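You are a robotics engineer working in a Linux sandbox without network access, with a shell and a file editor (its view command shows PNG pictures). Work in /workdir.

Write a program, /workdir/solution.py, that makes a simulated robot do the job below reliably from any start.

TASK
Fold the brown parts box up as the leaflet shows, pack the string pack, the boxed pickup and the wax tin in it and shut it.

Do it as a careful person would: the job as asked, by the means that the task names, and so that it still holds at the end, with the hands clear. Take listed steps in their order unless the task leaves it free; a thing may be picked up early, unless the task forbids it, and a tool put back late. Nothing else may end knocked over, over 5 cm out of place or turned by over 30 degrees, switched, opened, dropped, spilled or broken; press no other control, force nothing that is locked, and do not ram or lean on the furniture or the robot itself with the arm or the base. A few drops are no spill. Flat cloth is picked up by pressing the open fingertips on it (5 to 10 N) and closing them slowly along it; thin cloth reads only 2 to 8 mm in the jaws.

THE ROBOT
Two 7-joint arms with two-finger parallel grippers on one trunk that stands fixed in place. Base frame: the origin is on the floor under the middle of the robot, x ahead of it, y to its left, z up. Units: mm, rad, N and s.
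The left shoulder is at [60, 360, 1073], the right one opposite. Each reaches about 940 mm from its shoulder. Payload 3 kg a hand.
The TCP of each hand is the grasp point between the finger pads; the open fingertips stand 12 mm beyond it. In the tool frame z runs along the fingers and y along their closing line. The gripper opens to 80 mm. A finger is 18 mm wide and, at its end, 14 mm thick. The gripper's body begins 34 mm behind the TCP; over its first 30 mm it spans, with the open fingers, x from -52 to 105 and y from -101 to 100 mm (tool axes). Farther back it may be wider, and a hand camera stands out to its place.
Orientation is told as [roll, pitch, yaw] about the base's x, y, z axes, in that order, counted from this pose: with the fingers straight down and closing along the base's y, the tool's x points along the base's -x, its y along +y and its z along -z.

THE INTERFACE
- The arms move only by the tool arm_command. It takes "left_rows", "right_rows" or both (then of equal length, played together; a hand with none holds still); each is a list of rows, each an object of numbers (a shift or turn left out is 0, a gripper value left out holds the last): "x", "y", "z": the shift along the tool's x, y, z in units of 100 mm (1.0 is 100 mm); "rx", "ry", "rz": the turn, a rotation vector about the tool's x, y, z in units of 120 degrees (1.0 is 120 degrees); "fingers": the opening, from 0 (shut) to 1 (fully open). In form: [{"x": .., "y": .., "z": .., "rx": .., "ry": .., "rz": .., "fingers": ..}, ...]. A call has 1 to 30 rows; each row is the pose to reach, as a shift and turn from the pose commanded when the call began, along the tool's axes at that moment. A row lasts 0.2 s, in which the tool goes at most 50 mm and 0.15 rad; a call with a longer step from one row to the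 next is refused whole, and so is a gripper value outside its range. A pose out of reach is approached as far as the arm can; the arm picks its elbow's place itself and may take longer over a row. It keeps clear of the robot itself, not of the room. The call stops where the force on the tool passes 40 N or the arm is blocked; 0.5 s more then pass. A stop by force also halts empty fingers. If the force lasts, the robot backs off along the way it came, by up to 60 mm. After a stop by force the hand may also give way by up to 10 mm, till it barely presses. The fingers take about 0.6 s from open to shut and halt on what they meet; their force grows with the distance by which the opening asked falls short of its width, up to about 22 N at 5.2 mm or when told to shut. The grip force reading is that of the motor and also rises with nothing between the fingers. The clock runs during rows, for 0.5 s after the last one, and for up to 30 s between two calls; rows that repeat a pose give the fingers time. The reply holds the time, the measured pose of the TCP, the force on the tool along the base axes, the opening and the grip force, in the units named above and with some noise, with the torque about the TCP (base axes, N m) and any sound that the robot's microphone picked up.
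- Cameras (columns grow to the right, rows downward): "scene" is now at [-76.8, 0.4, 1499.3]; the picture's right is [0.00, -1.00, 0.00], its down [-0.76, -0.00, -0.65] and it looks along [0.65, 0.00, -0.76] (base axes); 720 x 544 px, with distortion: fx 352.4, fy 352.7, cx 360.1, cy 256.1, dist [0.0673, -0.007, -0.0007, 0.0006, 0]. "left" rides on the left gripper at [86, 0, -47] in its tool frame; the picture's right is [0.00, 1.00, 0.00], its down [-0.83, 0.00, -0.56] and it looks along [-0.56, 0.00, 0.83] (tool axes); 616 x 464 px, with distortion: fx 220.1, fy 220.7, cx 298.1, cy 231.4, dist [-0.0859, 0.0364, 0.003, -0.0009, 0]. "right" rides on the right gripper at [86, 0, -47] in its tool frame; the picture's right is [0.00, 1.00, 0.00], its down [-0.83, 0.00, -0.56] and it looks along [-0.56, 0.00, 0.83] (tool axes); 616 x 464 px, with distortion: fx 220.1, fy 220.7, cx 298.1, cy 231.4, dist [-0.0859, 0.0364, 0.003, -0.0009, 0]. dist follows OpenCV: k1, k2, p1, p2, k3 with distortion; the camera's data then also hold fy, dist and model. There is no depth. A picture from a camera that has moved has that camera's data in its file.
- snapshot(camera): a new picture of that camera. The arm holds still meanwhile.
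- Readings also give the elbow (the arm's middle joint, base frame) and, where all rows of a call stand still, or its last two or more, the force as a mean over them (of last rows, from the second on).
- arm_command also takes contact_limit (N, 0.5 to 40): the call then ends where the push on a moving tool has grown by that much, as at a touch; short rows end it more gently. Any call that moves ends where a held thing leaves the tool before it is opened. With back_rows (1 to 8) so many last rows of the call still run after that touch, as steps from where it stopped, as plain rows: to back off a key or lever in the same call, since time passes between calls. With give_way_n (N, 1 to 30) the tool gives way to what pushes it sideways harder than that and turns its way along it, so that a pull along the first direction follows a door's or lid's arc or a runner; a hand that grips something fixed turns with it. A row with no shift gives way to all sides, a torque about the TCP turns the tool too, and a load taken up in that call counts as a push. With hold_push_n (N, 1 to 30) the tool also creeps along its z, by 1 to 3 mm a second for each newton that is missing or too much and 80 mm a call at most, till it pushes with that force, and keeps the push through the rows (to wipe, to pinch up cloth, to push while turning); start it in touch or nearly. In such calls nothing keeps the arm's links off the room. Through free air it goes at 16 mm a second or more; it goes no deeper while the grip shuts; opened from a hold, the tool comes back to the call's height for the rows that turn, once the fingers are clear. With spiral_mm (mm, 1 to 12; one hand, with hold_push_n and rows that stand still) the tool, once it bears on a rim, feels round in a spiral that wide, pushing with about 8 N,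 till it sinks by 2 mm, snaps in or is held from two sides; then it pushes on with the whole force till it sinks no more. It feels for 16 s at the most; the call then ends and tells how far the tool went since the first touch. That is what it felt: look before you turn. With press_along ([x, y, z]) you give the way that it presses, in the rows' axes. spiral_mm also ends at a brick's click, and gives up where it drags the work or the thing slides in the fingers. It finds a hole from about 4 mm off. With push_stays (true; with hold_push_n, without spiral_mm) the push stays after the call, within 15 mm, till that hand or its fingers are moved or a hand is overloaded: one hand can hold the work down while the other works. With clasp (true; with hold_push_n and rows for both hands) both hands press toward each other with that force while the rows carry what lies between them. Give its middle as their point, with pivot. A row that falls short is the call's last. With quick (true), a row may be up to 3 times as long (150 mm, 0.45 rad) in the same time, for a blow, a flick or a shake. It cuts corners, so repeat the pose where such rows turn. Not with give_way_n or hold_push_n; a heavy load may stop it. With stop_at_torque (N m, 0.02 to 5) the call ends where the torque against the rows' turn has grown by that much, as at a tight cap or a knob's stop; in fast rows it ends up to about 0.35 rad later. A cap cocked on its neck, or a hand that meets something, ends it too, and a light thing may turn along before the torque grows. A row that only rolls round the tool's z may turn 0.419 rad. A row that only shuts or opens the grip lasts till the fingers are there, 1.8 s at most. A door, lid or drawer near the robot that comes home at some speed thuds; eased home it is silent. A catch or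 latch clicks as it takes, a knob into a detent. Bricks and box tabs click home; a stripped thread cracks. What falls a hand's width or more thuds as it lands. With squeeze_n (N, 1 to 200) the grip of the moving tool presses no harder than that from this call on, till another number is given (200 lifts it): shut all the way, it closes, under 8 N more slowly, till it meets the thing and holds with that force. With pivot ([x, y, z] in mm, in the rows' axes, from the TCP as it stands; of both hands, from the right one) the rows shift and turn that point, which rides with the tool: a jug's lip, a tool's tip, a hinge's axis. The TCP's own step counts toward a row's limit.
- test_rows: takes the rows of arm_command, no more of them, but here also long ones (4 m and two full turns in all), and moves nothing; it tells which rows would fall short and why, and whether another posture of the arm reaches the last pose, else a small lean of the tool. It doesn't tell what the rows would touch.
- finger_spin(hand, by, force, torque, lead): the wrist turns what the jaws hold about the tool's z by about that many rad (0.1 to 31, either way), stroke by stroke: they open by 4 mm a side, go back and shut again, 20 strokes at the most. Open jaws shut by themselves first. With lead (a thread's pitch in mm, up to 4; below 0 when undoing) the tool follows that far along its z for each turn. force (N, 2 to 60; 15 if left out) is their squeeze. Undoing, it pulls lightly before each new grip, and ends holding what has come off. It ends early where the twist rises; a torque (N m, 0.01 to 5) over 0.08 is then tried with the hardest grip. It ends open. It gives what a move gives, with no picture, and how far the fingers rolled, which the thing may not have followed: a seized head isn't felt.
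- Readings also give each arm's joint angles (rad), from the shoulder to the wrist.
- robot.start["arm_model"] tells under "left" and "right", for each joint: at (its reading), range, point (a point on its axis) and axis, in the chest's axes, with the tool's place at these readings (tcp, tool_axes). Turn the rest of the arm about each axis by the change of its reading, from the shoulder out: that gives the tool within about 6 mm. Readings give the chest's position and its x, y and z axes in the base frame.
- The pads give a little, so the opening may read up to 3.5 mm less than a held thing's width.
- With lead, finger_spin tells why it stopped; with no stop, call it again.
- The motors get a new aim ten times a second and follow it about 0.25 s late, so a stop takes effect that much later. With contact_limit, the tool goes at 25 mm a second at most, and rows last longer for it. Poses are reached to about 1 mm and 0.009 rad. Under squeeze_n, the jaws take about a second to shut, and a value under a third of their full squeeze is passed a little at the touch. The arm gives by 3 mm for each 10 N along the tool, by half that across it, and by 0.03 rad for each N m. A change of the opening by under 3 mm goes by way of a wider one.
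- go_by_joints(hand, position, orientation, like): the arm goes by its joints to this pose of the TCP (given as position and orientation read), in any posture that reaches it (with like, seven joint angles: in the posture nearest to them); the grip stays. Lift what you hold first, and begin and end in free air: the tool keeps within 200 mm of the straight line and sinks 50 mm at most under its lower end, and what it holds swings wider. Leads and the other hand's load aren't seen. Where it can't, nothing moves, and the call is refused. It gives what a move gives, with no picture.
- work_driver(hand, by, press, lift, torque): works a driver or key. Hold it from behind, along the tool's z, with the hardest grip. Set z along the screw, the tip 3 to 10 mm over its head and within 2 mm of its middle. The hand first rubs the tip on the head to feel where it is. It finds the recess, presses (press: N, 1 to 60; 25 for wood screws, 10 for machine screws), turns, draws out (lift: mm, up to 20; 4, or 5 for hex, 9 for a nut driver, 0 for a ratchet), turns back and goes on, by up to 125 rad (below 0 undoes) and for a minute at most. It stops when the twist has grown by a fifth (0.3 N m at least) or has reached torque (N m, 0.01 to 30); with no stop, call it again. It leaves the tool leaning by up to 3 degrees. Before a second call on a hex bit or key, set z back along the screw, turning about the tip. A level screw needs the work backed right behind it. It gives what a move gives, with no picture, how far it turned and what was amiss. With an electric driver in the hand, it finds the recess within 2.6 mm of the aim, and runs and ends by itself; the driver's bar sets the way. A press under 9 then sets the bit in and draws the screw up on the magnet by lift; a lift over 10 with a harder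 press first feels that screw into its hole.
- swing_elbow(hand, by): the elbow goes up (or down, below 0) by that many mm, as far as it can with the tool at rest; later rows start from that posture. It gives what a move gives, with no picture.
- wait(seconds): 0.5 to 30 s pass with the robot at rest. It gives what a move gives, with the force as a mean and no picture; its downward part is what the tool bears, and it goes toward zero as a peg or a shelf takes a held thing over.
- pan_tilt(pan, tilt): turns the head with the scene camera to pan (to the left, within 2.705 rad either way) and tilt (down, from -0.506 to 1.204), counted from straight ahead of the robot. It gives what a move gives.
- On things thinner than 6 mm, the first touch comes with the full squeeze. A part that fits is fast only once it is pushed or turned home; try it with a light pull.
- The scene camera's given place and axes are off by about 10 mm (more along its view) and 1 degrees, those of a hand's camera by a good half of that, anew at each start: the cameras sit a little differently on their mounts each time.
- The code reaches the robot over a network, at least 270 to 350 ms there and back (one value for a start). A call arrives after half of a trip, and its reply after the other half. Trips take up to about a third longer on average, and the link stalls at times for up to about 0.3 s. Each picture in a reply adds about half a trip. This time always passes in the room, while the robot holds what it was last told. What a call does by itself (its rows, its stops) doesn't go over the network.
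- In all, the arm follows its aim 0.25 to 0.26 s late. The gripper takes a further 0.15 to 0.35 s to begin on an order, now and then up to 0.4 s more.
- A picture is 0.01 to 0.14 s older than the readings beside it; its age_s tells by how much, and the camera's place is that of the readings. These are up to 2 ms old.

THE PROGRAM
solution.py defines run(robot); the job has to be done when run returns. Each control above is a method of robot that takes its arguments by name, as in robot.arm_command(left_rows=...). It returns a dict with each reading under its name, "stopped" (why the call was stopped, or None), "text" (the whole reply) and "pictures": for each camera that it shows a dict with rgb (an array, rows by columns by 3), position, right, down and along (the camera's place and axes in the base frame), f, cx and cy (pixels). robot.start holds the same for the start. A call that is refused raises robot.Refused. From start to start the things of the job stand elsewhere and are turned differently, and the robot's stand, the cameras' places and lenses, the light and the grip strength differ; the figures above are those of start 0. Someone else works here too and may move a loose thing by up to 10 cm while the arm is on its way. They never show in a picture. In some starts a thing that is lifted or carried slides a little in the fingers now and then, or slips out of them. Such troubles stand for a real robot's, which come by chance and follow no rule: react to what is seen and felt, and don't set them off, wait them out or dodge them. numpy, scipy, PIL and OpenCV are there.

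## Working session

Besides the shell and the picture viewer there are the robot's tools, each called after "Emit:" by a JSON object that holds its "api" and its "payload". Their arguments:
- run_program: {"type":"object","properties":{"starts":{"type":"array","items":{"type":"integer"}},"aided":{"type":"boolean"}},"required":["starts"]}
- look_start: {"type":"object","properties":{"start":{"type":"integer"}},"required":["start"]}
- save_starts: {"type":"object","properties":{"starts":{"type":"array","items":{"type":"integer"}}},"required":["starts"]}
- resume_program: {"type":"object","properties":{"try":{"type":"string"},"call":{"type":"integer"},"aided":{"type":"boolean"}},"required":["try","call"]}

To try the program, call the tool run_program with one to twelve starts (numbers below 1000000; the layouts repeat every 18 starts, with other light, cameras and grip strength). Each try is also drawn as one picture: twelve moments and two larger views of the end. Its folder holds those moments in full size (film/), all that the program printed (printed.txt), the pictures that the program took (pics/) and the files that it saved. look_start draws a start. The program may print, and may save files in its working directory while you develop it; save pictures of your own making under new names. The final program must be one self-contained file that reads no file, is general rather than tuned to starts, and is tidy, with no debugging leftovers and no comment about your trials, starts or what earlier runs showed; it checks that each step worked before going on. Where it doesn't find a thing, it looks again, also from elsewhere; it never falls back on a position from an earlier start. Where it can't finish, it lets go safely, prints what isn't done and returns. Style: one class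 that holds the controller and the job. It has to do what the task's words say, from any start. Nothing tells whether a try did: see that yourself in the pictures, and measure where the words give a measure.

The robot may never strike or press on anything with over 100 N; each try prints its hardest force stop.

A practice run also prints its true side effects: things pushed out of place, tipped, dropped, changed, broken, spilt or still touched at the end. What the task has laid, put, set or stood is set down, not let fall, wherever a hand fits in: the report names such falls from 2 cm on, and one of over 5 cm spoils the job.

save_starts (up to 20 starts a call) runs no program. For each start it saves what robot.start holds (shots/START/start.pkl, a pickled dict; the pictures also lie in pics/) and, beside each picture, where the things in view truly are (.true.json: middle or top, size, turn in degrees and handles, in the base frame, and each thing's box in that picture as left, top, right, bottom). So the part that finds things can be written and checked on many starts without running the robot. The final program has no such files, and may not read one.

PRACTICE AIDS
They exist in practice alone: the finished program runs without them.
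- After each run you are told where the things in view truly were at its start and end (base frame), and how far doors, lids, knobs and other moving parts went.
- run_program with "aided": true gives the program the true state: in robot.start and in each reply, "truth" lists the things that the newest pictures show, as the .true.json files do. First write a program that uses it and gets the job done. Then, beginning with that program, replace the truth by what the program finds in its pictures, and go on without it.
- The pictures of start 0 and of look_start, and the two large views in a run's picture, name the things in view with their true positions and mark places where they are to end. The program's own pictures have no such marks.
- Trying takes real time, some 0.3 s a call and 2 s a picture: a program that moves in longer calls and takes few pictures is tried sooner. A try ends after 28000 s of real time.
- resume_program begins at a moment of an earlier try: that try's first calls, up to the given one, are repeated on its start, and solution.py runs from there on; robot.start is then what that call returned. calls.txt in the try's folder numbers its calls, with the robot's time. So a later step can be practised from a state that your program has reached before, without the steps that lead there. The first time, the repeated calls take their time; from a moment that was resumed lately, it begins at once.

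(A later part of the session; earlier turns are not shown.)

```bash
cd /workdir; cat src/p0_head.py src/p1_motion.py; cat dev/wrap.py dev/exp.py dev/mk.py
```

```text
"""Folds the brown parts box, packs three things into it and shuts it.

Points are given in the box frame unless said otherwise: origin on the table under the middle of the
box floor, u across the blank (away from the robot), v along it towards the lid, z up; mm and degrees.
A hand's attitude is (yaw, lean towards u, lean towards v); its point is the middle of its fingertips.
"""
from itertools import product

import cv2
import numpy as np
from scipy.spatial.transform import Rotation


def vec(*values):
    return np.array(values, float)


def sin(angle):
    return np.sin(np.radians(angle))


def cos(angle):
    return np.cos(np.radians(angle))


def turn(rotation_vector):
    return cv2.Rodrigues(np.radians(np.asarray(rotation_vector, float)))[0]


def wrap(angle, middle=0.0, period=360.0):
    return (angle - middle + period / 2) % period - period / 2 + middle


def mirrored(half):
    return half + [(-u, v) for u, v in reversed(half)]


UP = vec(0, 0, 1)
ACROSS = vec(1, 0, 0)
ALONG = vec(0, 1, 0)
HANDS = {'left': 1, 'right': -1}
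SIDES = {'near': -1, 'far': 1}
FINGERS_DOWN = np.diag([-1.0, 1.0, -1.0])
TIP = 12.4            # fingertips beyond the TCP
FINGER_WIDE = 8.5     # half the width of a fingertip
FINGER_THICK = 13.5
BODY = vec(*[(x, y * side, -46) for x, y in ((-52, 25), (-31, 101), (31, 101), (105, 25)) for side in (-1, 1)])
CARD = 3.0
BENCH_HEIGHT = 740.0  # first guess, refined by sight and touch
CELL = 2.5            # grid of the table maps
FIXED = {('box', key): 1e-3 for key in ('x', 'y', 'yaw')}

# Panel: parent, direction from its crease to its free edge, place of the crease that way, flat outline.
PANELS = {
    'floor': (None, None, None, mirrored([(81.5, -71.7), (81.5, 71.8)])),
    'front wall': ('floor', -ALONG, 71.7, mirrored([(83, -71.7), (83, -120.5)])),
    'wall top': ('front wall', -ALONG, 120.5, mirrored([(83, -120.5), (83, -127.4)])),
    'inner wall': ('wall top', -ALONG, 127.4, mirrored([(79, -127.4), (76, -174)])),
    'back wall': ('floor', ALONG, 71.8, mirrored([(83, 71.8), (83, 120.7)])),
    'lid': ('back wall', ALONG, 120.7, mirrored([(78.5, 120.7), (78.5, 253.5)])),
    'flap': ('lid', ALONG, 253.5, mirrored([(73, 253.5), (60.5, 294)])),
}
for _side, _sign in SIDES.items():
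    for _name, _parent, _way, _crease, _outline in (
            ('side', 'floor', _sign * ACROSS, 81.5, [(81.5, -68.3), (131, -68.3), (131, 68.3), (81.5, 68.3)]),
            ('front ear', _side + ' side', -ALONG, 68.3, [(84.5, -68.3), (84.5, -127.5), (119, -127.5), (129, -107), (129, -68.3)]),
            ('back ear', _side + ' side', ALONG, 68.3, [(84.5, 68.3), (84.5, 125.5), (119, 125.5), (129, 105), (129, 68.3)]),
            ('wing', 'lid', _sign * ACROSS, 77, [(77, 126), (88, 130), (103, 145), (118, 172), (118, 232), (77, 247)]),
            ('tab', 'inner wall', -ALONG, 174, [(26, -174), (28, -177), (61, -177), (63, -174)])):
        PANELS[f'{_side} {_name}'] = (_parent, _way, _crease, [(_sign * u, v) for u, v in _outline])

# Item: length, width, height.
ITEMS = {'string pack': (92, 54, 17), 'boxed pickup': (80, 46, 21), 'wax tin': (50, 50, 19)}
# Item in the box: its turn, where it is set down, where it ends.
BERTHS = {'string pack': (90, (-20, 6), (-43, 6)), 'boxed pickup': (0, (30, 13), (30, 40)),
          'wax tin': (-55, (28, -21), (28, -21))}


def tool_axes(attitude):
    yaw, towards_u, towards_v = attitude
    return turn([-towards_v, towards_u, 0]) @ turn(yaw * UP) @ FINGERS_DOWN


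def attitude_of(axes, hand):
    back = -axes[:, 2]
    level = max(np.hypot(*back[:2]), 1e-9)
    lean = np.degrees(np.arctan2(level, back[2])) * back[:2] / level
    upright = turn([-lean[1], lean[0], 0]).T @ axes @ FINGERS_DOWN
    return vec(wrap(np.degrees(np.arctan2(upright[1, 0], upright[0, 0])), -60 * HANDS[hand]), *lean)


def corner(attitude, way, opening=0):
    """Offset from the middle of the fingertips to their part that lies farthest along `way`."""
    x, y, _ = tool_axes(attitude).T
    return (x * FINGER_WIDE * np.clip(20 * x @ way, -1, 1)
            + y * (FINGER_THICK + opening / 2) * np.clip(20 * y @ way, -1, 1))


class BoxPacker:
    def __init__(self, robot):
        self.robot = robot
        self.arms = robot.start['arm_model']
        self.reply = robot.start
        self.clicks = 0
        self.aim = {}
        self.bench_colour = {}
        self.state = {'table': BENCH_HEIGHT, 'edge bias': 0.0}
        self.state.update({panel: 0.0 for panel in PANELS})
        self.state.update({(camera, i): 0.0 for camera in (*HANDS, 'scene') for i in range(6)})
        self.state.update({(thing, key): 0.0 for thing in ('box', *ITEMS) for key in ('x', 'y', 'z', 'yaw')})
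        for hand in HANDS:
            self.sync(hand)

    # ---------------------------------------------------------------- frames and readings

    def frame(self, thing='box', state=None):
        """Origin and axes of a thing in the base frame."""
        state = state or self.state
        origin = vec(state[thing, 'x'], state[thing, 'y'], state['table'] + state[thing, 'z'])
        return origin, turn(state[thing, 'yaw'] * UP)

    def to_box(self, base_point):
        origin, axes = self.frame()
        return axes.T @ (base_point - origin)

    def pose(self, point, attitude):
        """TCP position and axes in the base frame."""
        origin, axes = self.frame()
        tool = axes @ tool_axes(attitude)
        return origin + axes @ point - TIP * tool[:, 2], tool

    def measured(self, hand):
        axes = Rotation.from_euler('xyz', self.reply[hand + '_orientation']).as_matrix() @ FINGERS_DOWN
        return vec(*self.reply[hand + '_position']), axes

    def tip(self, hand):
        position, axes = self.measured(hand)
        return self.to_box(position + TIP * axes[:, 2])

    def aimed_tip(self, hand):
        position, axes = self.aim[hand]
        return self.to_box(position + TIP * axes[:, 2])

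    def attitude(self, hand):
        return attitude_of(self.frame()[1].T @ self.aim[hand][1], hand)

    def force(self, hand):
        return self.frame()[1].T @ self.reply[hand + '_contact_force']

    def opening(self, hand):
        return self.reply[hand + '_grip_width']

    def sync(self, hand):
        """Takes the aim from the readings, allowing for what the arm gives under load."""
        position, axes = self.measured(hand)
        load = axes.T @ self.reply[hand + '_contact_force']
        self.aim[hand] = position - axes @ (load * [0.15, 0.15, 0.3]), axes

    # ---------------------------------------------------------------- arm model

    def forward(self, hand, joints):
        arm = self.arms[hand]
        rotation, shift = np.array(self.reply['chest axes']).T, vec(*self.reply['chest position'])
        points, axes = [], []
        for axis, point, change in zip(np.array(arm['axis']), np.array(arm['point']), joints - arm['at']):
            points.append(rotation @ point + shift)
            axes.append(rotation @ axis)
            joint = turn(np.degrees(change) * axis)
            shift = shift + rotation @ (point - joint @ point)
            rotation = rotation @ joint
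        position = rotation @ arm['tcp'] + shift
        jacobian = np.r_[np.cross(axes, position - points).T / 300, np.transpose(axes)]
        return position, rotation @ np.transpose(arm['tool_axes']), jacobian

    def inverse(self, hand, position, axes, elbow=0.4):
        """Joint angles for a pose with the elbow held outwards, and whether they reach it with ease."""
        joints = vec(0, 0.3, elbow, 2.1, 0, 0.8, 0)
        begin, begin_axes, _ = self.forward(hand, joints)
        first, last = attitude_of(begin_axes, hand), attitude_of(axes, hand)
        for part in np.minimum(np.arange(20) / 10, 1):
            now, now_axes, jacobian = self.forward(hand, joints)
            jacobian[:, 2] = 0
            twist = Rotation.from_matrix(tool_axes(first + (last - first) * part) @ now_axes.T).as_rotvec()
            error = np.r_[(begin + (position - begin) * part - now) / 300, twist]
            joints += jacobian.T @ np.linalg.solve(jacobian @ jacobian.T + 1e-3 * np.eye(6), error)
        low, high = np.transpose(self.arms[hand]['range'])
        room = np.minimum(joints - low, high - joints).min()
        return joints, np.linalg.norm(error) < 0.005 and room > 0.05 and joints[3] > 0.7

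    def settle_elbow(self, hand, elbow):
        position, axes = self.aim[hand]
        joints, fine = self.inverse(hand, position, axes, elbow)
        if not fine or np.abs(joints - self.reply[hand + '_joint angles']).max() < 0.3:
            return
        orientation = Rotation.from_matrix(axes @ FINGERS_DOWN).as_euler('xyz')
        try:
            self.reply = self.robot.go_by_joints(hand=hand, position=position.tolist(),
                                                 orientation=orientation.tolist(), like=joints.tolist())
        except self.robot.Refused:
            return
        if self.reply['stopped']:
            self.sync(hand)
            raise RuntimeError(self.reply['stopped'])

    # ---------------------------------------------------------------- moves

    def play(self, plan, **options):
        """Sends {hand: [(position, axes, opening), ...]}. Returns whether a touch ended it early."""
        press = options.pop('press_along', None)
        while any(plan.values()):
            rows = {hand: self.rows(hand, poses[:30]) for hand, poses in plan.items()}
            count = min(map(len, rows.values()))
            lead = next(iter(plan))
            if press is not None:
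                options['press_along'] = (self.aim[lead][1].T @ self.frame()[1] @ press).tolist()
            self.reply = self.robot.arm_command(**{f'{hand}_rows': rows[hand][:count] for hand in plan}, **options)
            stopped, text = self.reply['stopped'] or '', self.reply['text']
            self.clicks += sum(line.count('click') for line in text.splitlines() if 'heard' in line)
            short = 'out of reach' in text
            for hand, poses in plan.items():
                self.aim[hand] = poses[count - 1][:2]
                if stopped or short or 'hold_push_n' in options or 'give_way_n' in options:
                    self.sync(hand)
            if 'held thing left' in stopped:
                gaps = [np.linalg.norm(pose[0] - self.aim[lead][0]) for pose in plan[lead][:count]]
                count = int(np.argmin(gaps))
            elif 'changed by as much' in stopped:
                return True
            elif stopped or short:
                raise RuntimeError(stopped or 'a pose is out of reach')
            plan = {hand: poses[count:] for hand, poses in plan.items()}
        return False

    def rows(self, hand, poses):
        start, start_axes = self.aim[hand]
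        rows = []
        for position, axes, opening in poses:
            twist = Rotation.from_matrix(start_axes.T @ axes).as_rotvec(degrees=True)
            if np.linalg.norm(twist) > 115:
                break
            values = np.r_[start_axes.T @ (position - start) / 100, twist / 120]
            rows.append(dict(zip(('x', 'y', 'z', 'rx', 'ry', 'rz'), values.tolist())))
            if opening is not None:
                rows[-1]['fingers'] = float(np.clip(opening / 80, 0, 1))
        return rows

    def move(self, hand, *waypoints, grip=None, step=45, rest=0, **options):
        """Moves through waypoints: each a point or (point, attitude) or (point, attitude, opening)."""
        point, attitude, poses = self.aimed_tip(hand), self.attitude(hand), []
        for waypoint in waypoints:
            waypoint = waypoint if isinstance(waypoint, tuple) else (waypoint,)
            shift = waypoint[0] - point
            swing = waypoint[1] - attitude if len(waypoint) > 1 else 0 * attitude
            new_grip = waypoint[2] if len(waypoint) > 2 else grip
            grip = new_grip if grip is None else grip
            angle = abs(swing[0]) + np.linalg.norm(swing[1:])
            count = max(1, int(np.ceil(max(np.linalg.norm(shift) / step, angle / 8))))
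            for part in np.arange(1, count + 1) / count:
                opening = None if grip is None else grip + (new_grip - grip) * part
                poses.append((*self.pose(point + shift * part, attitude + swing * part), opening))
            point, attitude, grip = point + shift, attitude + swing, new_grip
        return self.play({hand: poses + poses[-1:] * rest}, **options)

    def shift(self, hand, by, **options):
        return self.move(hand, self.aimed_tip(hand) + by, **options)

    def stay(self, hand, rows, **options):
        return self.shift(hand, 0 * UP, rest=rows, **options)

    def move_exactly(self, hand, point, attitude=None, **options):
        """Moves, then takes out the error that the arm was left with."""
        attitude = self.attitude(hand) if attitude is None else attitude
        if self.move(hand, (point, attitude), rest=1, **options):
            raise RuntimeError('something is in the way')
        self.aim[hand] = self.measured(hand)
        self.move(hand, (point, attitude), rest=1)

    def hover(self, hand, point, attitude, height=110, grip=0, elbow=0.4):
        """Goes up, then across to above a point."""
        rise = height - self.aimed_tip(hand)[2]
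        if rise > 2:
            self.shift(hand, rise * UP)
        self.move(hand, (vec(point[0], point[1], height), attitude), grip=grip)
        self.settle_elbow(hand, elbow)

    def reach(self, hand, point, attitude, **options):
        """Goes over a point and feels its way down to it."""
        self.hover(hand, point, attitude, **options)
        self.move_exactly(hand, point, contact_limit=8, step=5)

    def park(self, hand, yaw=None, height=200, grip=0):
        """Takes a hand out to its own side, where it can turn freely."""
        spot = self.to_box(vec(450, 400 * HANDS[hand], 0))
        self.shift(hand, max(0, height - 80 - self.aimed_tip(hand)[2]) * UP)
        spot[2] = height
        halfway = (spot + self.aimed_tip(hand)) / 2
        self.move(hand, halfway, (spot, (self.attitude(hand)[0] if yaw is None else yaw, 0, 0)), grip=grip)
        self.settle_elbow(hand, 0.4)

    def touch(self, hand, lowest, force=3):
        """Lowers the hand till it meets something, and tells where."""
        point = self.aimed_tip(hand)
        if not self.move(hand, vec(point[0], point[1], lowest), contact_limit=force, step=2):
            raise RuntimeError('nothing was felt under the fingers')
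        return self.tip(hand)

    def let_go(self, hand):
        self.sync(hand)
        if self.opening(hand) > 0.5 and self.reply[hand + '_gripper_force'] > 4:
            self.stay(hand, 5, grip=self.opening(hand) + 10, squeeze_n=200)
        self.shift(hand, 15 * UP, step=5)



# ======================= dev only
import pickle, time, traceback
np.set_printoptions(precision=1,suppress=True,linewidth=200)
SH={'near side':'Ns','far side':'Fs','near front ear':'NFe','far front ear':'FFe','near back ear':'NBe','far back ear':'FBe','front wall':'F','wall top':'T','inner wall':'I','back wall':'B','lid':'Lid','near wing':'Nw','far wing':'Fw','flap':'Fl'}
def tname(p): return 'brown parts box '+p.replace('near','left').replace('far','right').replace('wing','lid wing').replace('flap','lid flap')
def f0(v): return '['+' '.join(f'{x:.0f}' for x in v)+']'
def f1(v): return '['+' '.join(f'{x:.1f}' for x in v)+']'
LOG=open('log.txt','w')
def say(*a): print(*a,file=LOG,flush=True)
class Spy:
    def __init__(s,r,n0):
        s.r=r; s.Refused=r.Refused; s.start=dict(r.start); s.n=n0; s.T={}; s.now={}; s.take(s.start); s.pics=[]
        if 'left_position' not in s.start: s.start.update(s.wait(seconds=.5))
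        s.start.setdefault('arm_model',AM0)
    def take(s,r):
        if r.get('truth') is not None:
            s.now={x['name']:x for x in r['truth']}; s.T.update(s.now)
    def __getattr__(s,k):
        def f(**a):
            r=getattr(s.r,k)(**a); s.n+=1; s.take(r)
            for l in r['text'].split('\n'):
                if k!='snapshot' and not l.startswith(('t:','left_','right_','chest','head','left joints','right joints','stops so')) and 'changed by as much' not in l: say(f'   !#{s.n}',l[:200])
            if k=='snapshot':
                p=dict(r['pictures'][a['camera']]); p['rgb']=cv2.imencode('.png',p['rgb'])[1]
                pickle.dump(dict(pic=p,camera=a['camera'],truth=s.now,state=dict(s.c.state),bench=dict(s.c.bench_colour),reply={k:v for k,v in s.c.reply.items() if k not in('pictures','truth')}),open(f'v{s.n:03d}.pkl','wb'))
            return r
        return f
class Dev(BoxPacker):
    def true(s,p):
        x=s.robot.now.get(tname(p))
        if x is None and p.endswith('side'):
            for e in ('front','back'):
                y=s.robot.now.get(tname(p.replace('side',e+' ear')))
                if y:
                    a=s.frame()[1].T@np.array(y['axis']); a*=np.sign(a[2]); return np.degrees(np.arctan2(a[2],a[0]*SIDES[p.split()[0]]))%180
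        return None if x is None else x['now']
    def err(s):
        b=s.robot.now.get('brown parts box')
        if not b: return ''
        y=s.state['box','yaw']; ax=[wrap(np.degrees(np.arctan2(x['axis'][1],x['axis'][0]))-y,0,90) for n,x in s.robot.now.items() if 'axis' in x and n[16:] in('left side','right side','front wall','back wall','lid','wall top','inner wall','lid flap')]
        return f"box{f1(s.to_box(np.array(b['centre']))[:2])}y{(np.mean(ax) if ax else b['yaw']-y):.1f}"+(f"t{b['tilt']}" if b['tilt'] else '')
    def item_error(s,item):
        x=s.robot.now.get(item)
        if not x: return 'unseen'
        p,y=s.place_of(item); t=s.to_box(np.array(x['centre']))-UP*ITEMS[item][2]/2
        return f"true{f0(t)} err{f1(t-p)}"+(f" y{wrap(x['yaw']-s.state[item,'yaw'],0,180):.0f}" if 'tin' not in item else '')+(f" tilt{x['tilt']}" if x['tilt'] else '')
    def log(s,tag,*hs,all=False):
        o=f"#{s.robot.n} {tag} "; seen=s.__dict__.setdefault('seen',{})
        for h in hs: o+=f"{h[0].upper()}{f0(s.tip(h))} F{f0(s.force(h))} g{s.opening(h):.0f} "
        o+=s.err()+' '
        for p,v in SH.items():
            a=s.true(p)
            if a is not None and (all or abs(a-seen.get(p,0))>1.5): o+=f'{v}={a:.0f} '; seen[p]=a
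        say(o)
    def look(s,hand,expected=None,**k):
        try: return super().look(hand,expected,**k)
        finally: s.log(f'look {hand[0]} q={s.share:.2f} '+' '.join(f'{SH[p]}:{s.state[p]:.0f}/{s.true(p) or 0:.0f}' for p in expected or ()))
    def fit(s,*a,**k): s.share=super().fit(*a,**k); return s.share
    def mark(s,tag):
        s.reply=s.robot.wait(seconds=.5); s.log(f'== {tag} t={s.reply["t"]:.0f} real={time.time()-T0:.0f}',all=True)
        pickle.dump({k:v for k,v in s.__dict__.items() if k not in('robot','reply','arms','views') and not k.startswith('_')},open(f's{s.robot.n:03d}.pkl','wb'))
T0=time.time()
def run(robot):
    spy=Spy(robot,N0); c=Dev(spy); spy.c=c
    if SAVED: c.__dict__.update(pickle.loads(__import__('zlib').decompress(SAVED)))
    for h in HANDS: c.sync(h)
    try: dev(c)
    except Exception as e: say('EXC',repr(e),[f'{f.name}:{f.lineno}' for f in traceback.extract_tb(e.__traceback__)][3:]); c.log('STOP','left','right',all=True); print('STOP',e)
def go(c,a=None,b=None):
    S=c.steps(); N=[s.__name__ for s in S]
    for s in S[N.index(a) if a else 0:N.index(b)+1 if b else None]: c.attempt(s)
def touchtest(c):
    c.park('left', -90)
    for att in ((-90,0,0),(-90,-6,0)):
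        for v in (307,309,305,311):
            start=vec(0,v,0)-corner(att,-UP)
            c.hover('left',start,att,height=40)
            c.move_exactly('left', start + 6 * UP, contact_limit=6, step=5); g=c.opening('left')
            try: r=c.move('left', start - 2 * UP, contact_limit=2, step=1.2)
            except RuntimeError as e: r='STOP'
            say(att,v,r,g,c.opening('left'),f1(c.tip('left')+corner(att,-UP)),f1(c.force('left')))
    c.clear_hands()
#!/usr/bin/env python3
# mk.py "stmts" [run call]   | mk.py final
import sys,glob,re,zlib
W='/workdir/'
src=''.join(open(f).read() for f in sorted(glob.glob(W+'src/p*.py')))
if sys.argv[1]=='final':
    src=''.join(l for l in src.splitlines(True) if '#DEV' not in l)
else:
    am=[l for l in open(W+'dev/base1.py') if l.startswith('AM0=')][0]
    saved=zlib.compress(open(glob.glob(f'{W}runs/{sys.argv[2]}*/**/s{int(sys.argv[3]):03d}.pkl',recursive=True)[0],'rb').read()) if len(sys.argv)>2 else None
    src+=open(W+'dev/wrap.py').read()+am+f'N0={int(sys.argv[-1]) if saved else 0}\nSAVED={saved!r}\n'+open(W+'dev/exp.py').read()+'def dev(c):\n    '+sys.argv[1]+'\n'
open(W+'solution.py','w').write(src); compile(src,'s','exec')
```

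```bash
cd /workdir; cat src/p3_fold.py src/p9_job.py; cat dev/sub.py dev/sum.sh
```

```text
    # ---------------------------------------------------------------- ways of working the card

    def approach(self, hand, point, attitude, **options):
        """Goes over a point of the box, looks whether the box is still there, and goes down."""
        for _ in range(3):
            self.hover(hand, point, attitude, **options)
            self.look(hand)
            if np.linalg.norm((self.aimed_tip(hand) - point)[:2]) < 8:
                break
        self.move(hand, (vec(point[0], point[1], max(point[2], 75)), attitude))
        self.move_exactly(hand, point, contact_limit=8, step=5)

    def hold(self, hand, u, v, attitude, force=25, **options):
        """Presses the blank onto the table and keeps it so."""
        self.approach(hand, vec(u, v, 14), attitude, **options)
        self.touch(hand, -3, 4)
        self.stay(hand, 6, hold_push_n=force, push_stays=True, press_along=-UP)

    def hinge(self, panel, place):
        """For a panel whose parent lies flat: a point of its crease, the way it folds, and its depth."""
        _, way, crease, outline = PANELS[panel]
        depth = max(way[:2] @ point for point in outline) - crease
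        return way * crease + np.abs(np.cross(way, UP)) * place, -way, depth

    def lift_edge(self, hand, panel, place, attitude, **options):
        """Gets a flat panel off the table: a fingertip pushes on its cut edge and swings it up briskly."""
        hinge, inward, depth = self.hinge(panel, place)
        start = hinge - inward * (depth + 5) - corner(attitude, inward - UP)
        for attempt in range(5):
            self.hover(hand, start, attitude, **options)
            self.look(hand, {panel: self.state[panel]})
            if self.state[panel] > 20:
                return
            self.move(hand, (start + 40 * UP, attitude))
            self.move_exactly(hand, start + 6 * UP, contact_limit=6, step=5)
            self.move(hand, start - 2 * UP, contact_limit=2, step=1.2)
            self.stay(hand, 9, hold_push_n=12 + attempt, press_along=inward)
            self.log('push', hand)  #DEV
            pressed, radius = self.aimed_tip(hand), depth - 3
            self.move(hand, *[pressed + radius * (inward * (1 - cos(a)) + UP * sin(a)) for a in range(13, 79, 13)])
            self.log('arc', hand)  #DEV
            self.shift(hand, 3 * UP - inward * (0.8 * radius + 8), step=12)
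            self.state[panel] = 35
        raise RuntimeError(f'the {panel} does not come off the table')

    def crease(self, hand, panel, place, attitude, end_attitude, angle, strokes=1, dwell=8):
        """Slips a fingertip under a lifted panel and bends it far over, as card springs back by a third."""
        hinge, inward, depth = self.hinge(panel, place)
        attitude, end_attitude, radius = vec(*attitude), vec(*end_attitude), 26

        def pushing(a):
            leaning = attitude + (end_attitude - attitude) * np.clip((a - 90) / 30, 0, 1)
            r = radius + (37 - radius) * np.clip((a - 90) / 60, 0, 1)
            point = hinge - inward * (r * cos(a) + 1.5 * sin(a)) + UP * (1.5 + r * sin(a) - 1.5 * cos(a))
            return point - corner(leaning, inward - UP), leaning

        foot = hinge - corner(attitude, inward - UP)
        start = foot - inward * (depth + 3)
        self.move(hand, (start + 55 * UP, attitude))
        self.move_exactly(hand, start + 4 * UP, contact_limit=8, step=5)
        raising = [foot - inward * (depth * cos(a) + 1.5 * sin(a)) + UP * max(4, depth * (sin(a) - 1) + radius)
                   for a in range(30, 91, 15)]
        self.move(hand, *raising, step=6)
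        for _ in range(strokes):
            self.move(hand, *map(pushing, np.linspace(90, angle, 8)), step=6, rest=dwell)
            self.log('fold', hand)  #DEV
            self.move(hand, *map(pushing, np.linspace(angle, 70, 7)), step=12)
        self.move(hand, (hinge - 40 * inward + 70 * UP, attitude), step=15)

    def fold_flat_panel(self, hand, panel, lift, press, angle, least, elbow=0.4, **options):
        """Lifts and creases a panel till it stands at `least` degrees by itself."""
        self.lift_edge(hand, panel, *lift, elbow=elbow)
        hinge, inward, _ = self.hinge(panel, press[0])
        for _ in range(3):
            self.crease(hand, panel, *press, angle, **options)
            self.move(hand, (hinge + 120 * UP, press[1]))
            self.look(hand, {panel: 0.66 * min(angle, 160) - 14})
            if self.state[panel] >= least:
                return
        raise RuntimeError(f'the {panel} does not stay up')

    # ---------------------------------------------------------------- the leaflet's steps

    def fold_near_side(self):
        self.hold('left', 50, 40, (0, 20, 18))
        self.fold_flat_panel('right', 'near side', (35, (0, 0, -12)), (-35, (0, 0, -18), (0, -10, -20)),
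                             angle=150, least=65, strokes=2, dwell=4)

    def fold_far_side(self):
        self.park('left', -180)
        self.hold('right', -42, -20, (0, 0, -18))
        self.fold_flat_panel('left', 'far side', (-15, (-180, 0, 12)), (35, (-180, 0, 18), (-180, 10, 20)),
                             angle=150, least=65, strokes=2, dwell=4)

    def obstacles(self, views, grid):
        """A table map of what is not bare table: things on it, its edges and what lies beyond them."""
        maps = []
        for view in views:
            colour = self.sample(view, cv2.GaussianBlur(view['colour'], (0, 0), 1.2), grid)
            slope = np.hypot(*np.gradient(colour[..., 2]))
            busy = ((slope > 0.04) | (np.abs(colour[..., :2]).max(-1) > 0.1)).astype(np.float32)
            busy[cv2.dilate(self.cover('box', view, self.state, grid), np.ones((9, 9), np.uint8)) > 0] = 0
            maps.append(np.where(np.isnan(slope), 1, busy))
        return np.min(maps, 0).astype(np.float32)

    def choose_workplace(self, views):
        """The place and turn for the blank where both arms work well and the table around it is free."""
        origin, yaw = self.frame()[0], self.state['box', 'yaw']
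        middle, reach, size = vec(520, 25), 300, 400
        busy = self.obstacles(views, self.grid(middle, reach + size))
        patch = self.grid(vec(0, 0), size)
        places = self.grid(middle, reach)
        best = (np.inf,)
        for new_yaw in range(-8, 21, 4):
            u, v, _ = np.moveaxis(patch @ turn(new_yaw * UP), -1, 0)
            blank = (np.abs(u) < np.interp(v, (-205, -200, -135, -128, 125, 240, 255, 320, 325),
                                           (-1, 80, 80, 131, 131, 120, 75, 60, -1)))
            fingers = (u > 0) & (u < 172) & (v > -130) & (v < 330)
            near_fingers = (u < 0) & (u > -150) & (v > -60) & (v < 230)
            room = (blank + 0.3 * fingers + 0.05 * near_fingers).astype(np.float32)
            cost = cv2.matchTemplate(busy, room, cv2.TM_CCORR) / 40 + ((new_yaw - 4) / 8) ** 2
            cost += ((places[..., 0] - middle[0]) / 90) ** 2 + ((places[..., 1] - middle[1]) / 35) ** 2
            cell = np.unravel_index(np.argmin(cost), cost.shape)
            best = min(best, (cost[cell], *places[cell][:2], new_yaw))
        return vec(*best[1:3], origin[2]), best[3] - yaw

    def square_up(self):
        """Takes the blank by its raised side and slides it in front of the robot."""
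        views = [self.picture('scene'), self.view_from('right', vec(540, 0), 330, lean=25)]
        self.look('right', {'near side': 80})
        grip = vec(-82, 20, 22)
        self.approach('right', grip - 2 * ACROSS, (90, 0, 0), grip=40)
        place, swing = self.choose_workplace(views)
        self.log(f'workplace {place} {swing + self.state["box", "yaw"]:.0f}')  #DEV
        self.stay('right', 5, grip=0)
        if not 0.5 < self.opening('right') < 6:
            raise RuntimeError('the near side is not between the fingers')
        self.move('right', (self.to_box(place) + turn(swing * UP) @ grip, (90 + swing, 0, 0)), step=15)
        self.stay('right', 3, grip=40)
        self.state.update({('box', 'x'): place[0], ('box', 'y'): place[1]})
        self.state['box', 'yaw'] += swing
        self.hover('right', (0, 0), (90, 0, 0), 150, grip=80)
        self.look('right', {'near side': 80})
        if np.linalg.norm(self.to_box(place)) > 20:
            raise RuntimeError('the blank did not come along')

    def fold_ear(self, hand, side, end):
        """Sweeps an ear inwards, low down and with the hand turning along so that it pushes squarely."""
        hinge = vec(81.5 * side, 68.3 * end, 14)

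        def behind(angle, gap=0, rise=0):
            along, normal = vec(-side * sin(angle), end * cos(angle), 0), vec(side * cos(angle), end * sin(angle), 0)
            lean = 5 * np.clip((90 - angle) / 45, 0, 1) * normal[:2]
            return (hinge + along * (41 - angle / 48) + normal * (10 + gap) + rise * UP,
                    vec(-end * (angle if side < 0 else 180 - angle), *lean))

        self.reach(hand, *behind(0, 24))
        self.move(hand, *map(behind, np.linspace(0, 145, 20)), step=12, rest=4)
        self.log('ear', hand)  #DEV
        self.move(hand, *map(behind, (128, 110, 92, 75)), behind(72, 3, 55), step=15)

    def pinch_back_ear(self, side):
        """Squeezes a back ear against its side, so that it stays square and cannot catch the back wall."""
        self.reach('left', vec(75 * side, 102, 12), (-90, 0, 0), grip=47)
        self.move('left', vec(75 * side, 40, 12), step=10)
        self.log('sweep', 'left')  #DEV
        self.move('left', (vec(71 * side, 40, 12), (-90, 0, 0), 27), (vec(76.5 * side, 40, 12), (-90, 0, 0), 13),
                  grip=47, step=1.4, rest=6)
        self.log('pinch', 'left')  #DEV
        self.move('left', vec(75 * side, 40, 12), grip=47, rest=3)
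        self.move('left', vec(75 * side, 92, 12), vec(75 * side, 92, 70), step=15)

    def check_ears(self, hand, end, angle):
        ears = {f'{side} {end} ear': angle for side in SIDES}
        self.hover(hand, (0, 20 * HANDS[hand]), (-90 * HANDS[hand], 0, 0), grip=80)
        self.look(hand, {**ears, 'near side': 80, 'far side': 80})
        if min(self.state[ear] for ear in ears) < 50:
            raise RuntimeError(f'a {end} ear still stands out')

    def fold_front_ears(self):
        self.hold('left', 0, 180, (-90, 0, 5), force=15, grip=80)
        for side in SIDES.values():
            self.fold_ear('right', side, -1)
        self.check_ears('right', 'front', 76)

    def fold_back_ears(self):
        self.hold('right', 0, -155, (90, 0, -5), force=20, grip=80)
        for side in SIDES.values():
            self.fold_ear('left', side, 1)
            self.pinch_back_ear(side)
        self.check_ears('left', 'back', 92)

    def on_inner_wall(self, front, inner, radius):
        """A point on the inner wall's outer face, for the angles of the front wall and of the bend above it."""
        return vec(0, -71.7 - 55.7 * cos(front) - radius * cos(front + inner) - 1.5 * sin(front + inner),
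                   1.5 + 55.7 * sin(front) + radius * sin(front + inner) - 1.5 * cos(front + inner))

    def raise_front_wall(self):
        self.park('right', 90)
        self.hold('left', 0, 35, (-90, -4, 0))
        self.log('hold', 'left')  #DEV
        self.lift_edge('right', 'inner wall', 0, (90, -5, 0))
        attitude = (90, 0, -10)
        edge = corner(attitude, ALONG - UP)
        self.move('right', (vec(0, -186, 50), attitude))
        self.move_exactly('right', vec(0, -186, 5), contact_limit=8, step=5)
        path = [vec(0, -167, 4), vec(0, -140, 6), self.on_inner_wall(8, 72, 8)]
        path += [self.on_inner_wall(angle, 62, 10) for angle in range(15, 86, 10)]
        self.move('right', *(path - edge), step=7, rest=3)
        self.log('front', 'right')  #DEV
        path = [self.on_inner_wall(60, 50, 10), self.on_inner_wall(35, 50, 10), vec(0, -150, 50), vec(0, -150, 110)]
        self.move('right', *(path - edge), step=12)
        self.look('right', {'front wall': 37, 'inner wall': 35})
        if self.state['front wall'] < 20:
            raise RuntimeError('the front wall did not come up')

    def roll_inner_wall(self):
        """Rolls the inner wall over the ears between the open fingers, and presses its tabs into their slots."""
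        hand = 'right'
        self.park(hand, 0)
        self.hold('left', 0, 170, (-90, 0, 8), force=20, grip=80)
        attitude = (0, 0, -35)
        edge = corner(attitude, ALONG, 40)

        def straddling(front, angle, lean, outer):
            inner = self.on_inner_wall(front, 180 - front + angle, 30) + vec(0, 6.9, -5) * max(0, sin(angle))
            opening = (inner[1] - outer) / cos(lean)
            return inner - vec(0, cos(lean), sin(lean)) * opening / 2, vec(0, 0, -lean), opening

        self.reach(hand, self.on_inner_wall(30, 40, 35) - edge, attitude, grip=40)
        self.move(hand, *[self.on_inner_wall(*at) - edge for at in ((50, 40, 35), (70, 48, 37), (78, 60, 42))], step=8)
        self.log('F', hand)  #DEV
        for at in ((-20, 35), (-10, 35), (0, 30)):
            self.move(hand, straddling(80, *at, -86), rest=2)
            self.log(f'roll {at}', hand)  #DEV
        for _ in range(4):
            point = self.aimed_tip(hand) - 2 * UP
            self.move(hand, *[point - 4 * ALONG, point + 4 * ALONG] * 5, point, step=4)
            self.log('dither', hand)  #DEV
        for at in ((20, 20, -80), (40, 10, -78), (55, 5, -77), (70, 0, -76), (80, 0, -75), (90, 0, -74)):
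            self.move(hand, straddling(87, *at), rest=3)
            self.log(f'roll {at}', hand)  #DEV
        self.press_tabs_home()

    def press_tabs_home(self):
        """Squeezes the double wall so that the tabs are over the slots, then leans the palm on it and lets it sink."""
        hand, self.clicks = 'right', 0
        for _ in range(4):
            self.stay(hand, 4, grip=14)
            self.move(hand, (vec(0, -68.3, 12), (0, 0, 0)), step=4, rest=1)
            self.stay(hand, 5, grip=0)
            self.log('pinched', hand)  #DEV
            self.stay(hand, 12, hold_push_n=30, give_way_n=3)
            self.log('palm', hand)  #DEV
            self.stay(hand, 14, grip=13, hold_push_n=30, give_way_n=3)
            self.log(f'open {self.clicks} {self.tip(hand)[2]:.1f}', hand)  #DEV
            if self.clicks >= 2:
                break
        else:
            raise RuntimeError('the tabs do not click into their slots')
        self.shift(hand, 12 * UP, grip=30, rest=3)
        self.state.update({panel: 90.0 for panel in PANELS if panel.endswith(('side', 'front ear'))})
        self.state.update({'front wall': 90.0, 'wall top': 88.0, 'inner wall': 92.0})
        self.hover(hand, (0, -80), (0, 0, 0), 150, grip=80)
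        self.look(hand, {'front wall': 90})
        if self.state['front wall'] < 80:
            raise RuntimeError('the front wall sprang open again')

    def fold_near_wing(self):
        self.park('left', 0)
        self.hold('left', 52, 228, (0, 25, 18))
        self.fold_flat_panel('right', 'near wing', (205, (0, 0, -12)), (200, (0, 0, -12), (0, -5, -12)),
                             angle=168, least=75)

    def fold_far_wing(self):
        self.park('left', -180)
        self.hold('right', -45, 203, (0, -5, -18))
        self.fold_flat_panel('left', 'far wing', (218, (-180, 0, 17)), (226, (-180, 0, 18), (-180, 8, 20)),
                             angle=168, least=75, elbow=0.75)

    def crease_flap(self):
        """Bends the flap only part of the way: its spring against the inner wall is what keeps the lid shut."""
        self.park('left', -90)
        self.hold('right', 0, 132, (90, -4, 0))
        self.fold_flat_panel('left', 'flap', (0, (-90, -5, 0)), (0, (-90, 0, 0), (-90, 0, 0)),
                             angle=93, least=35, dwell=2)

    def raise_back_wall(self):
        """Takes the tray by its front wall and tips it over onto its back wall and down again."""
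        def tipped(angle):
            return (vec(0, 71.8 - 140.1 * cos(angle) + 20.5 * sin(angle), 2.5 + 140.1 * sin(angle) + 20.5 * cos(angle)),
                    vec(0, 0, angle))

        self.approach('left', vec(0, -68.3, 22), (0, 0, 0), grip=30)
        self.stay('left', 8, grip=0, squeeze_n=9)
        self.move('left', *map(tipped, range(0, 91, 5)), step=15, rest=10)
        self.log('tipped', 'left')  #DEV
        self.move('left', *map(tipped, range(90, -1, -6)), step=20)
        self.stay('left', 4, grip=20, squeeze_n=200)
        self.log('down', 'left')  #DEV
        self.move('left', vec(0, -68.3, 12), step=4)
        self.touch('left', 2, 4)
        self.log('palm', 'left')  #DEV
        self.stay('left', 12, hold_push_n=30)
        self.log('palm', 'left')  #DEV
        self.let_go('left')
        self.hover('left', (0, -70), (0, 0, 0), 230, grip=80)
        self.look('left', {'back wall': 38})
        if self.state['back wall'] < 25:
            raise RuntimeError('the back wall did not stay up')

    # ---------------------------------------------------------------- the job

    def clear_hands(self):
        """Takes both hands up and out to their sides, the higher one first."""
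        for hand in sorted(HANDS, key=lambda hand: -self.tip(hand)[2]):
            if abs(self.measured(hand)[0][1]) < 390 or self.tip(hand)[2] < 150:
                self.let_go(hand)
                self.park(hand)

    def attempt(self, step, tries=4):
        """Does a step; after a trouble it lets go, looks how the box stands now and tries again."""
        for number in range(tries):
            try:
                if number:
                    self.clear_hands()
                    if step != self.survey:
                        self.inspect_box()
                step()
                self.clear_hands()
                self.mark(step.__name__)  #DEV
                return True
            except (RuntimeError, self.robot.Refused) as trouble:
                self.trouble(trouble)  #DEV
                print(f'{step.__name__.replace("_", " ")}: {trouble}')
        return False

    def steps(self):
        return [self.survey, self.fold_near_side, self.square_up, self.fold_far_side, self.fold_front_ears,
                self.fold_back_ears, self.raise_front_wall, self.roll_inner_wall, self.fold_near_wing,
                self.fold_far_wing, self.crease_flap, self.raise_back_wall, self.pack_string_pack,
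                self.pack_boxed_pickup, self.pack_wax_tin, self.shut]

    def do_job(self):
        steps = self.steps()
        while steps and self.attempt(steps[0]):
            steps.pop(0)
        if not steps:
            print('The box is folded, packed and shut.')
            return
        print('Not done:', ', '.join(step.__name__.replace('_', ' ') for step in steps))
        try:
            self.clear_hands()
        except (RuntimeError, self.robot.Refused) as trouble:
            print('The hands could not be taken clear:', trouble)


def run(robot):
    BoxPacker(robot).do_job()
def sub(f,*pairs):
    p='/workdir/'+f if '/' in f else __import__('glob').glob(f'/workdir/src/{f}*')[0]; s=open(p).read()
    for a,b in zip(pairs[::2],pairs[1::2]):
        assert s.count(a)==1,(s.count(a),a); s=s.replace(a,b)
    open(p,'w').write(s)
def method(f,text):
    """replace whole methods by name"""
    import re
    p=__import__('glob').glob(f'/workdir/src/{f}*')[0]; s=open(p).read(); text=text.strip('\n')+'\n'
    name=re.search(r'def (\w+)',text).group(1)
    m=re.search(r'^    def '+name+r'\(.*?\n(?=\n    def |\n    # -----|\n?\Z)',s,re.S|re.M); assert m,name
    open(p,'w').write(s[:m.start()]+text+s[m.end():])
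#!/bin/bash
for d in /workdir/runs/$1*; do echo "## $(basename $d) $(grep '==' $d/log.txt | tail -1 | cut -c1-170)"; grep -A1 -E 'TROUBLE|EXC' $d/log.txt | grep -v '^--' | cut -c1-${2:-230}; grep '   !#' $d/log.txt | grep -v click | cut -c1-130 | head -${3:-6}; done
```

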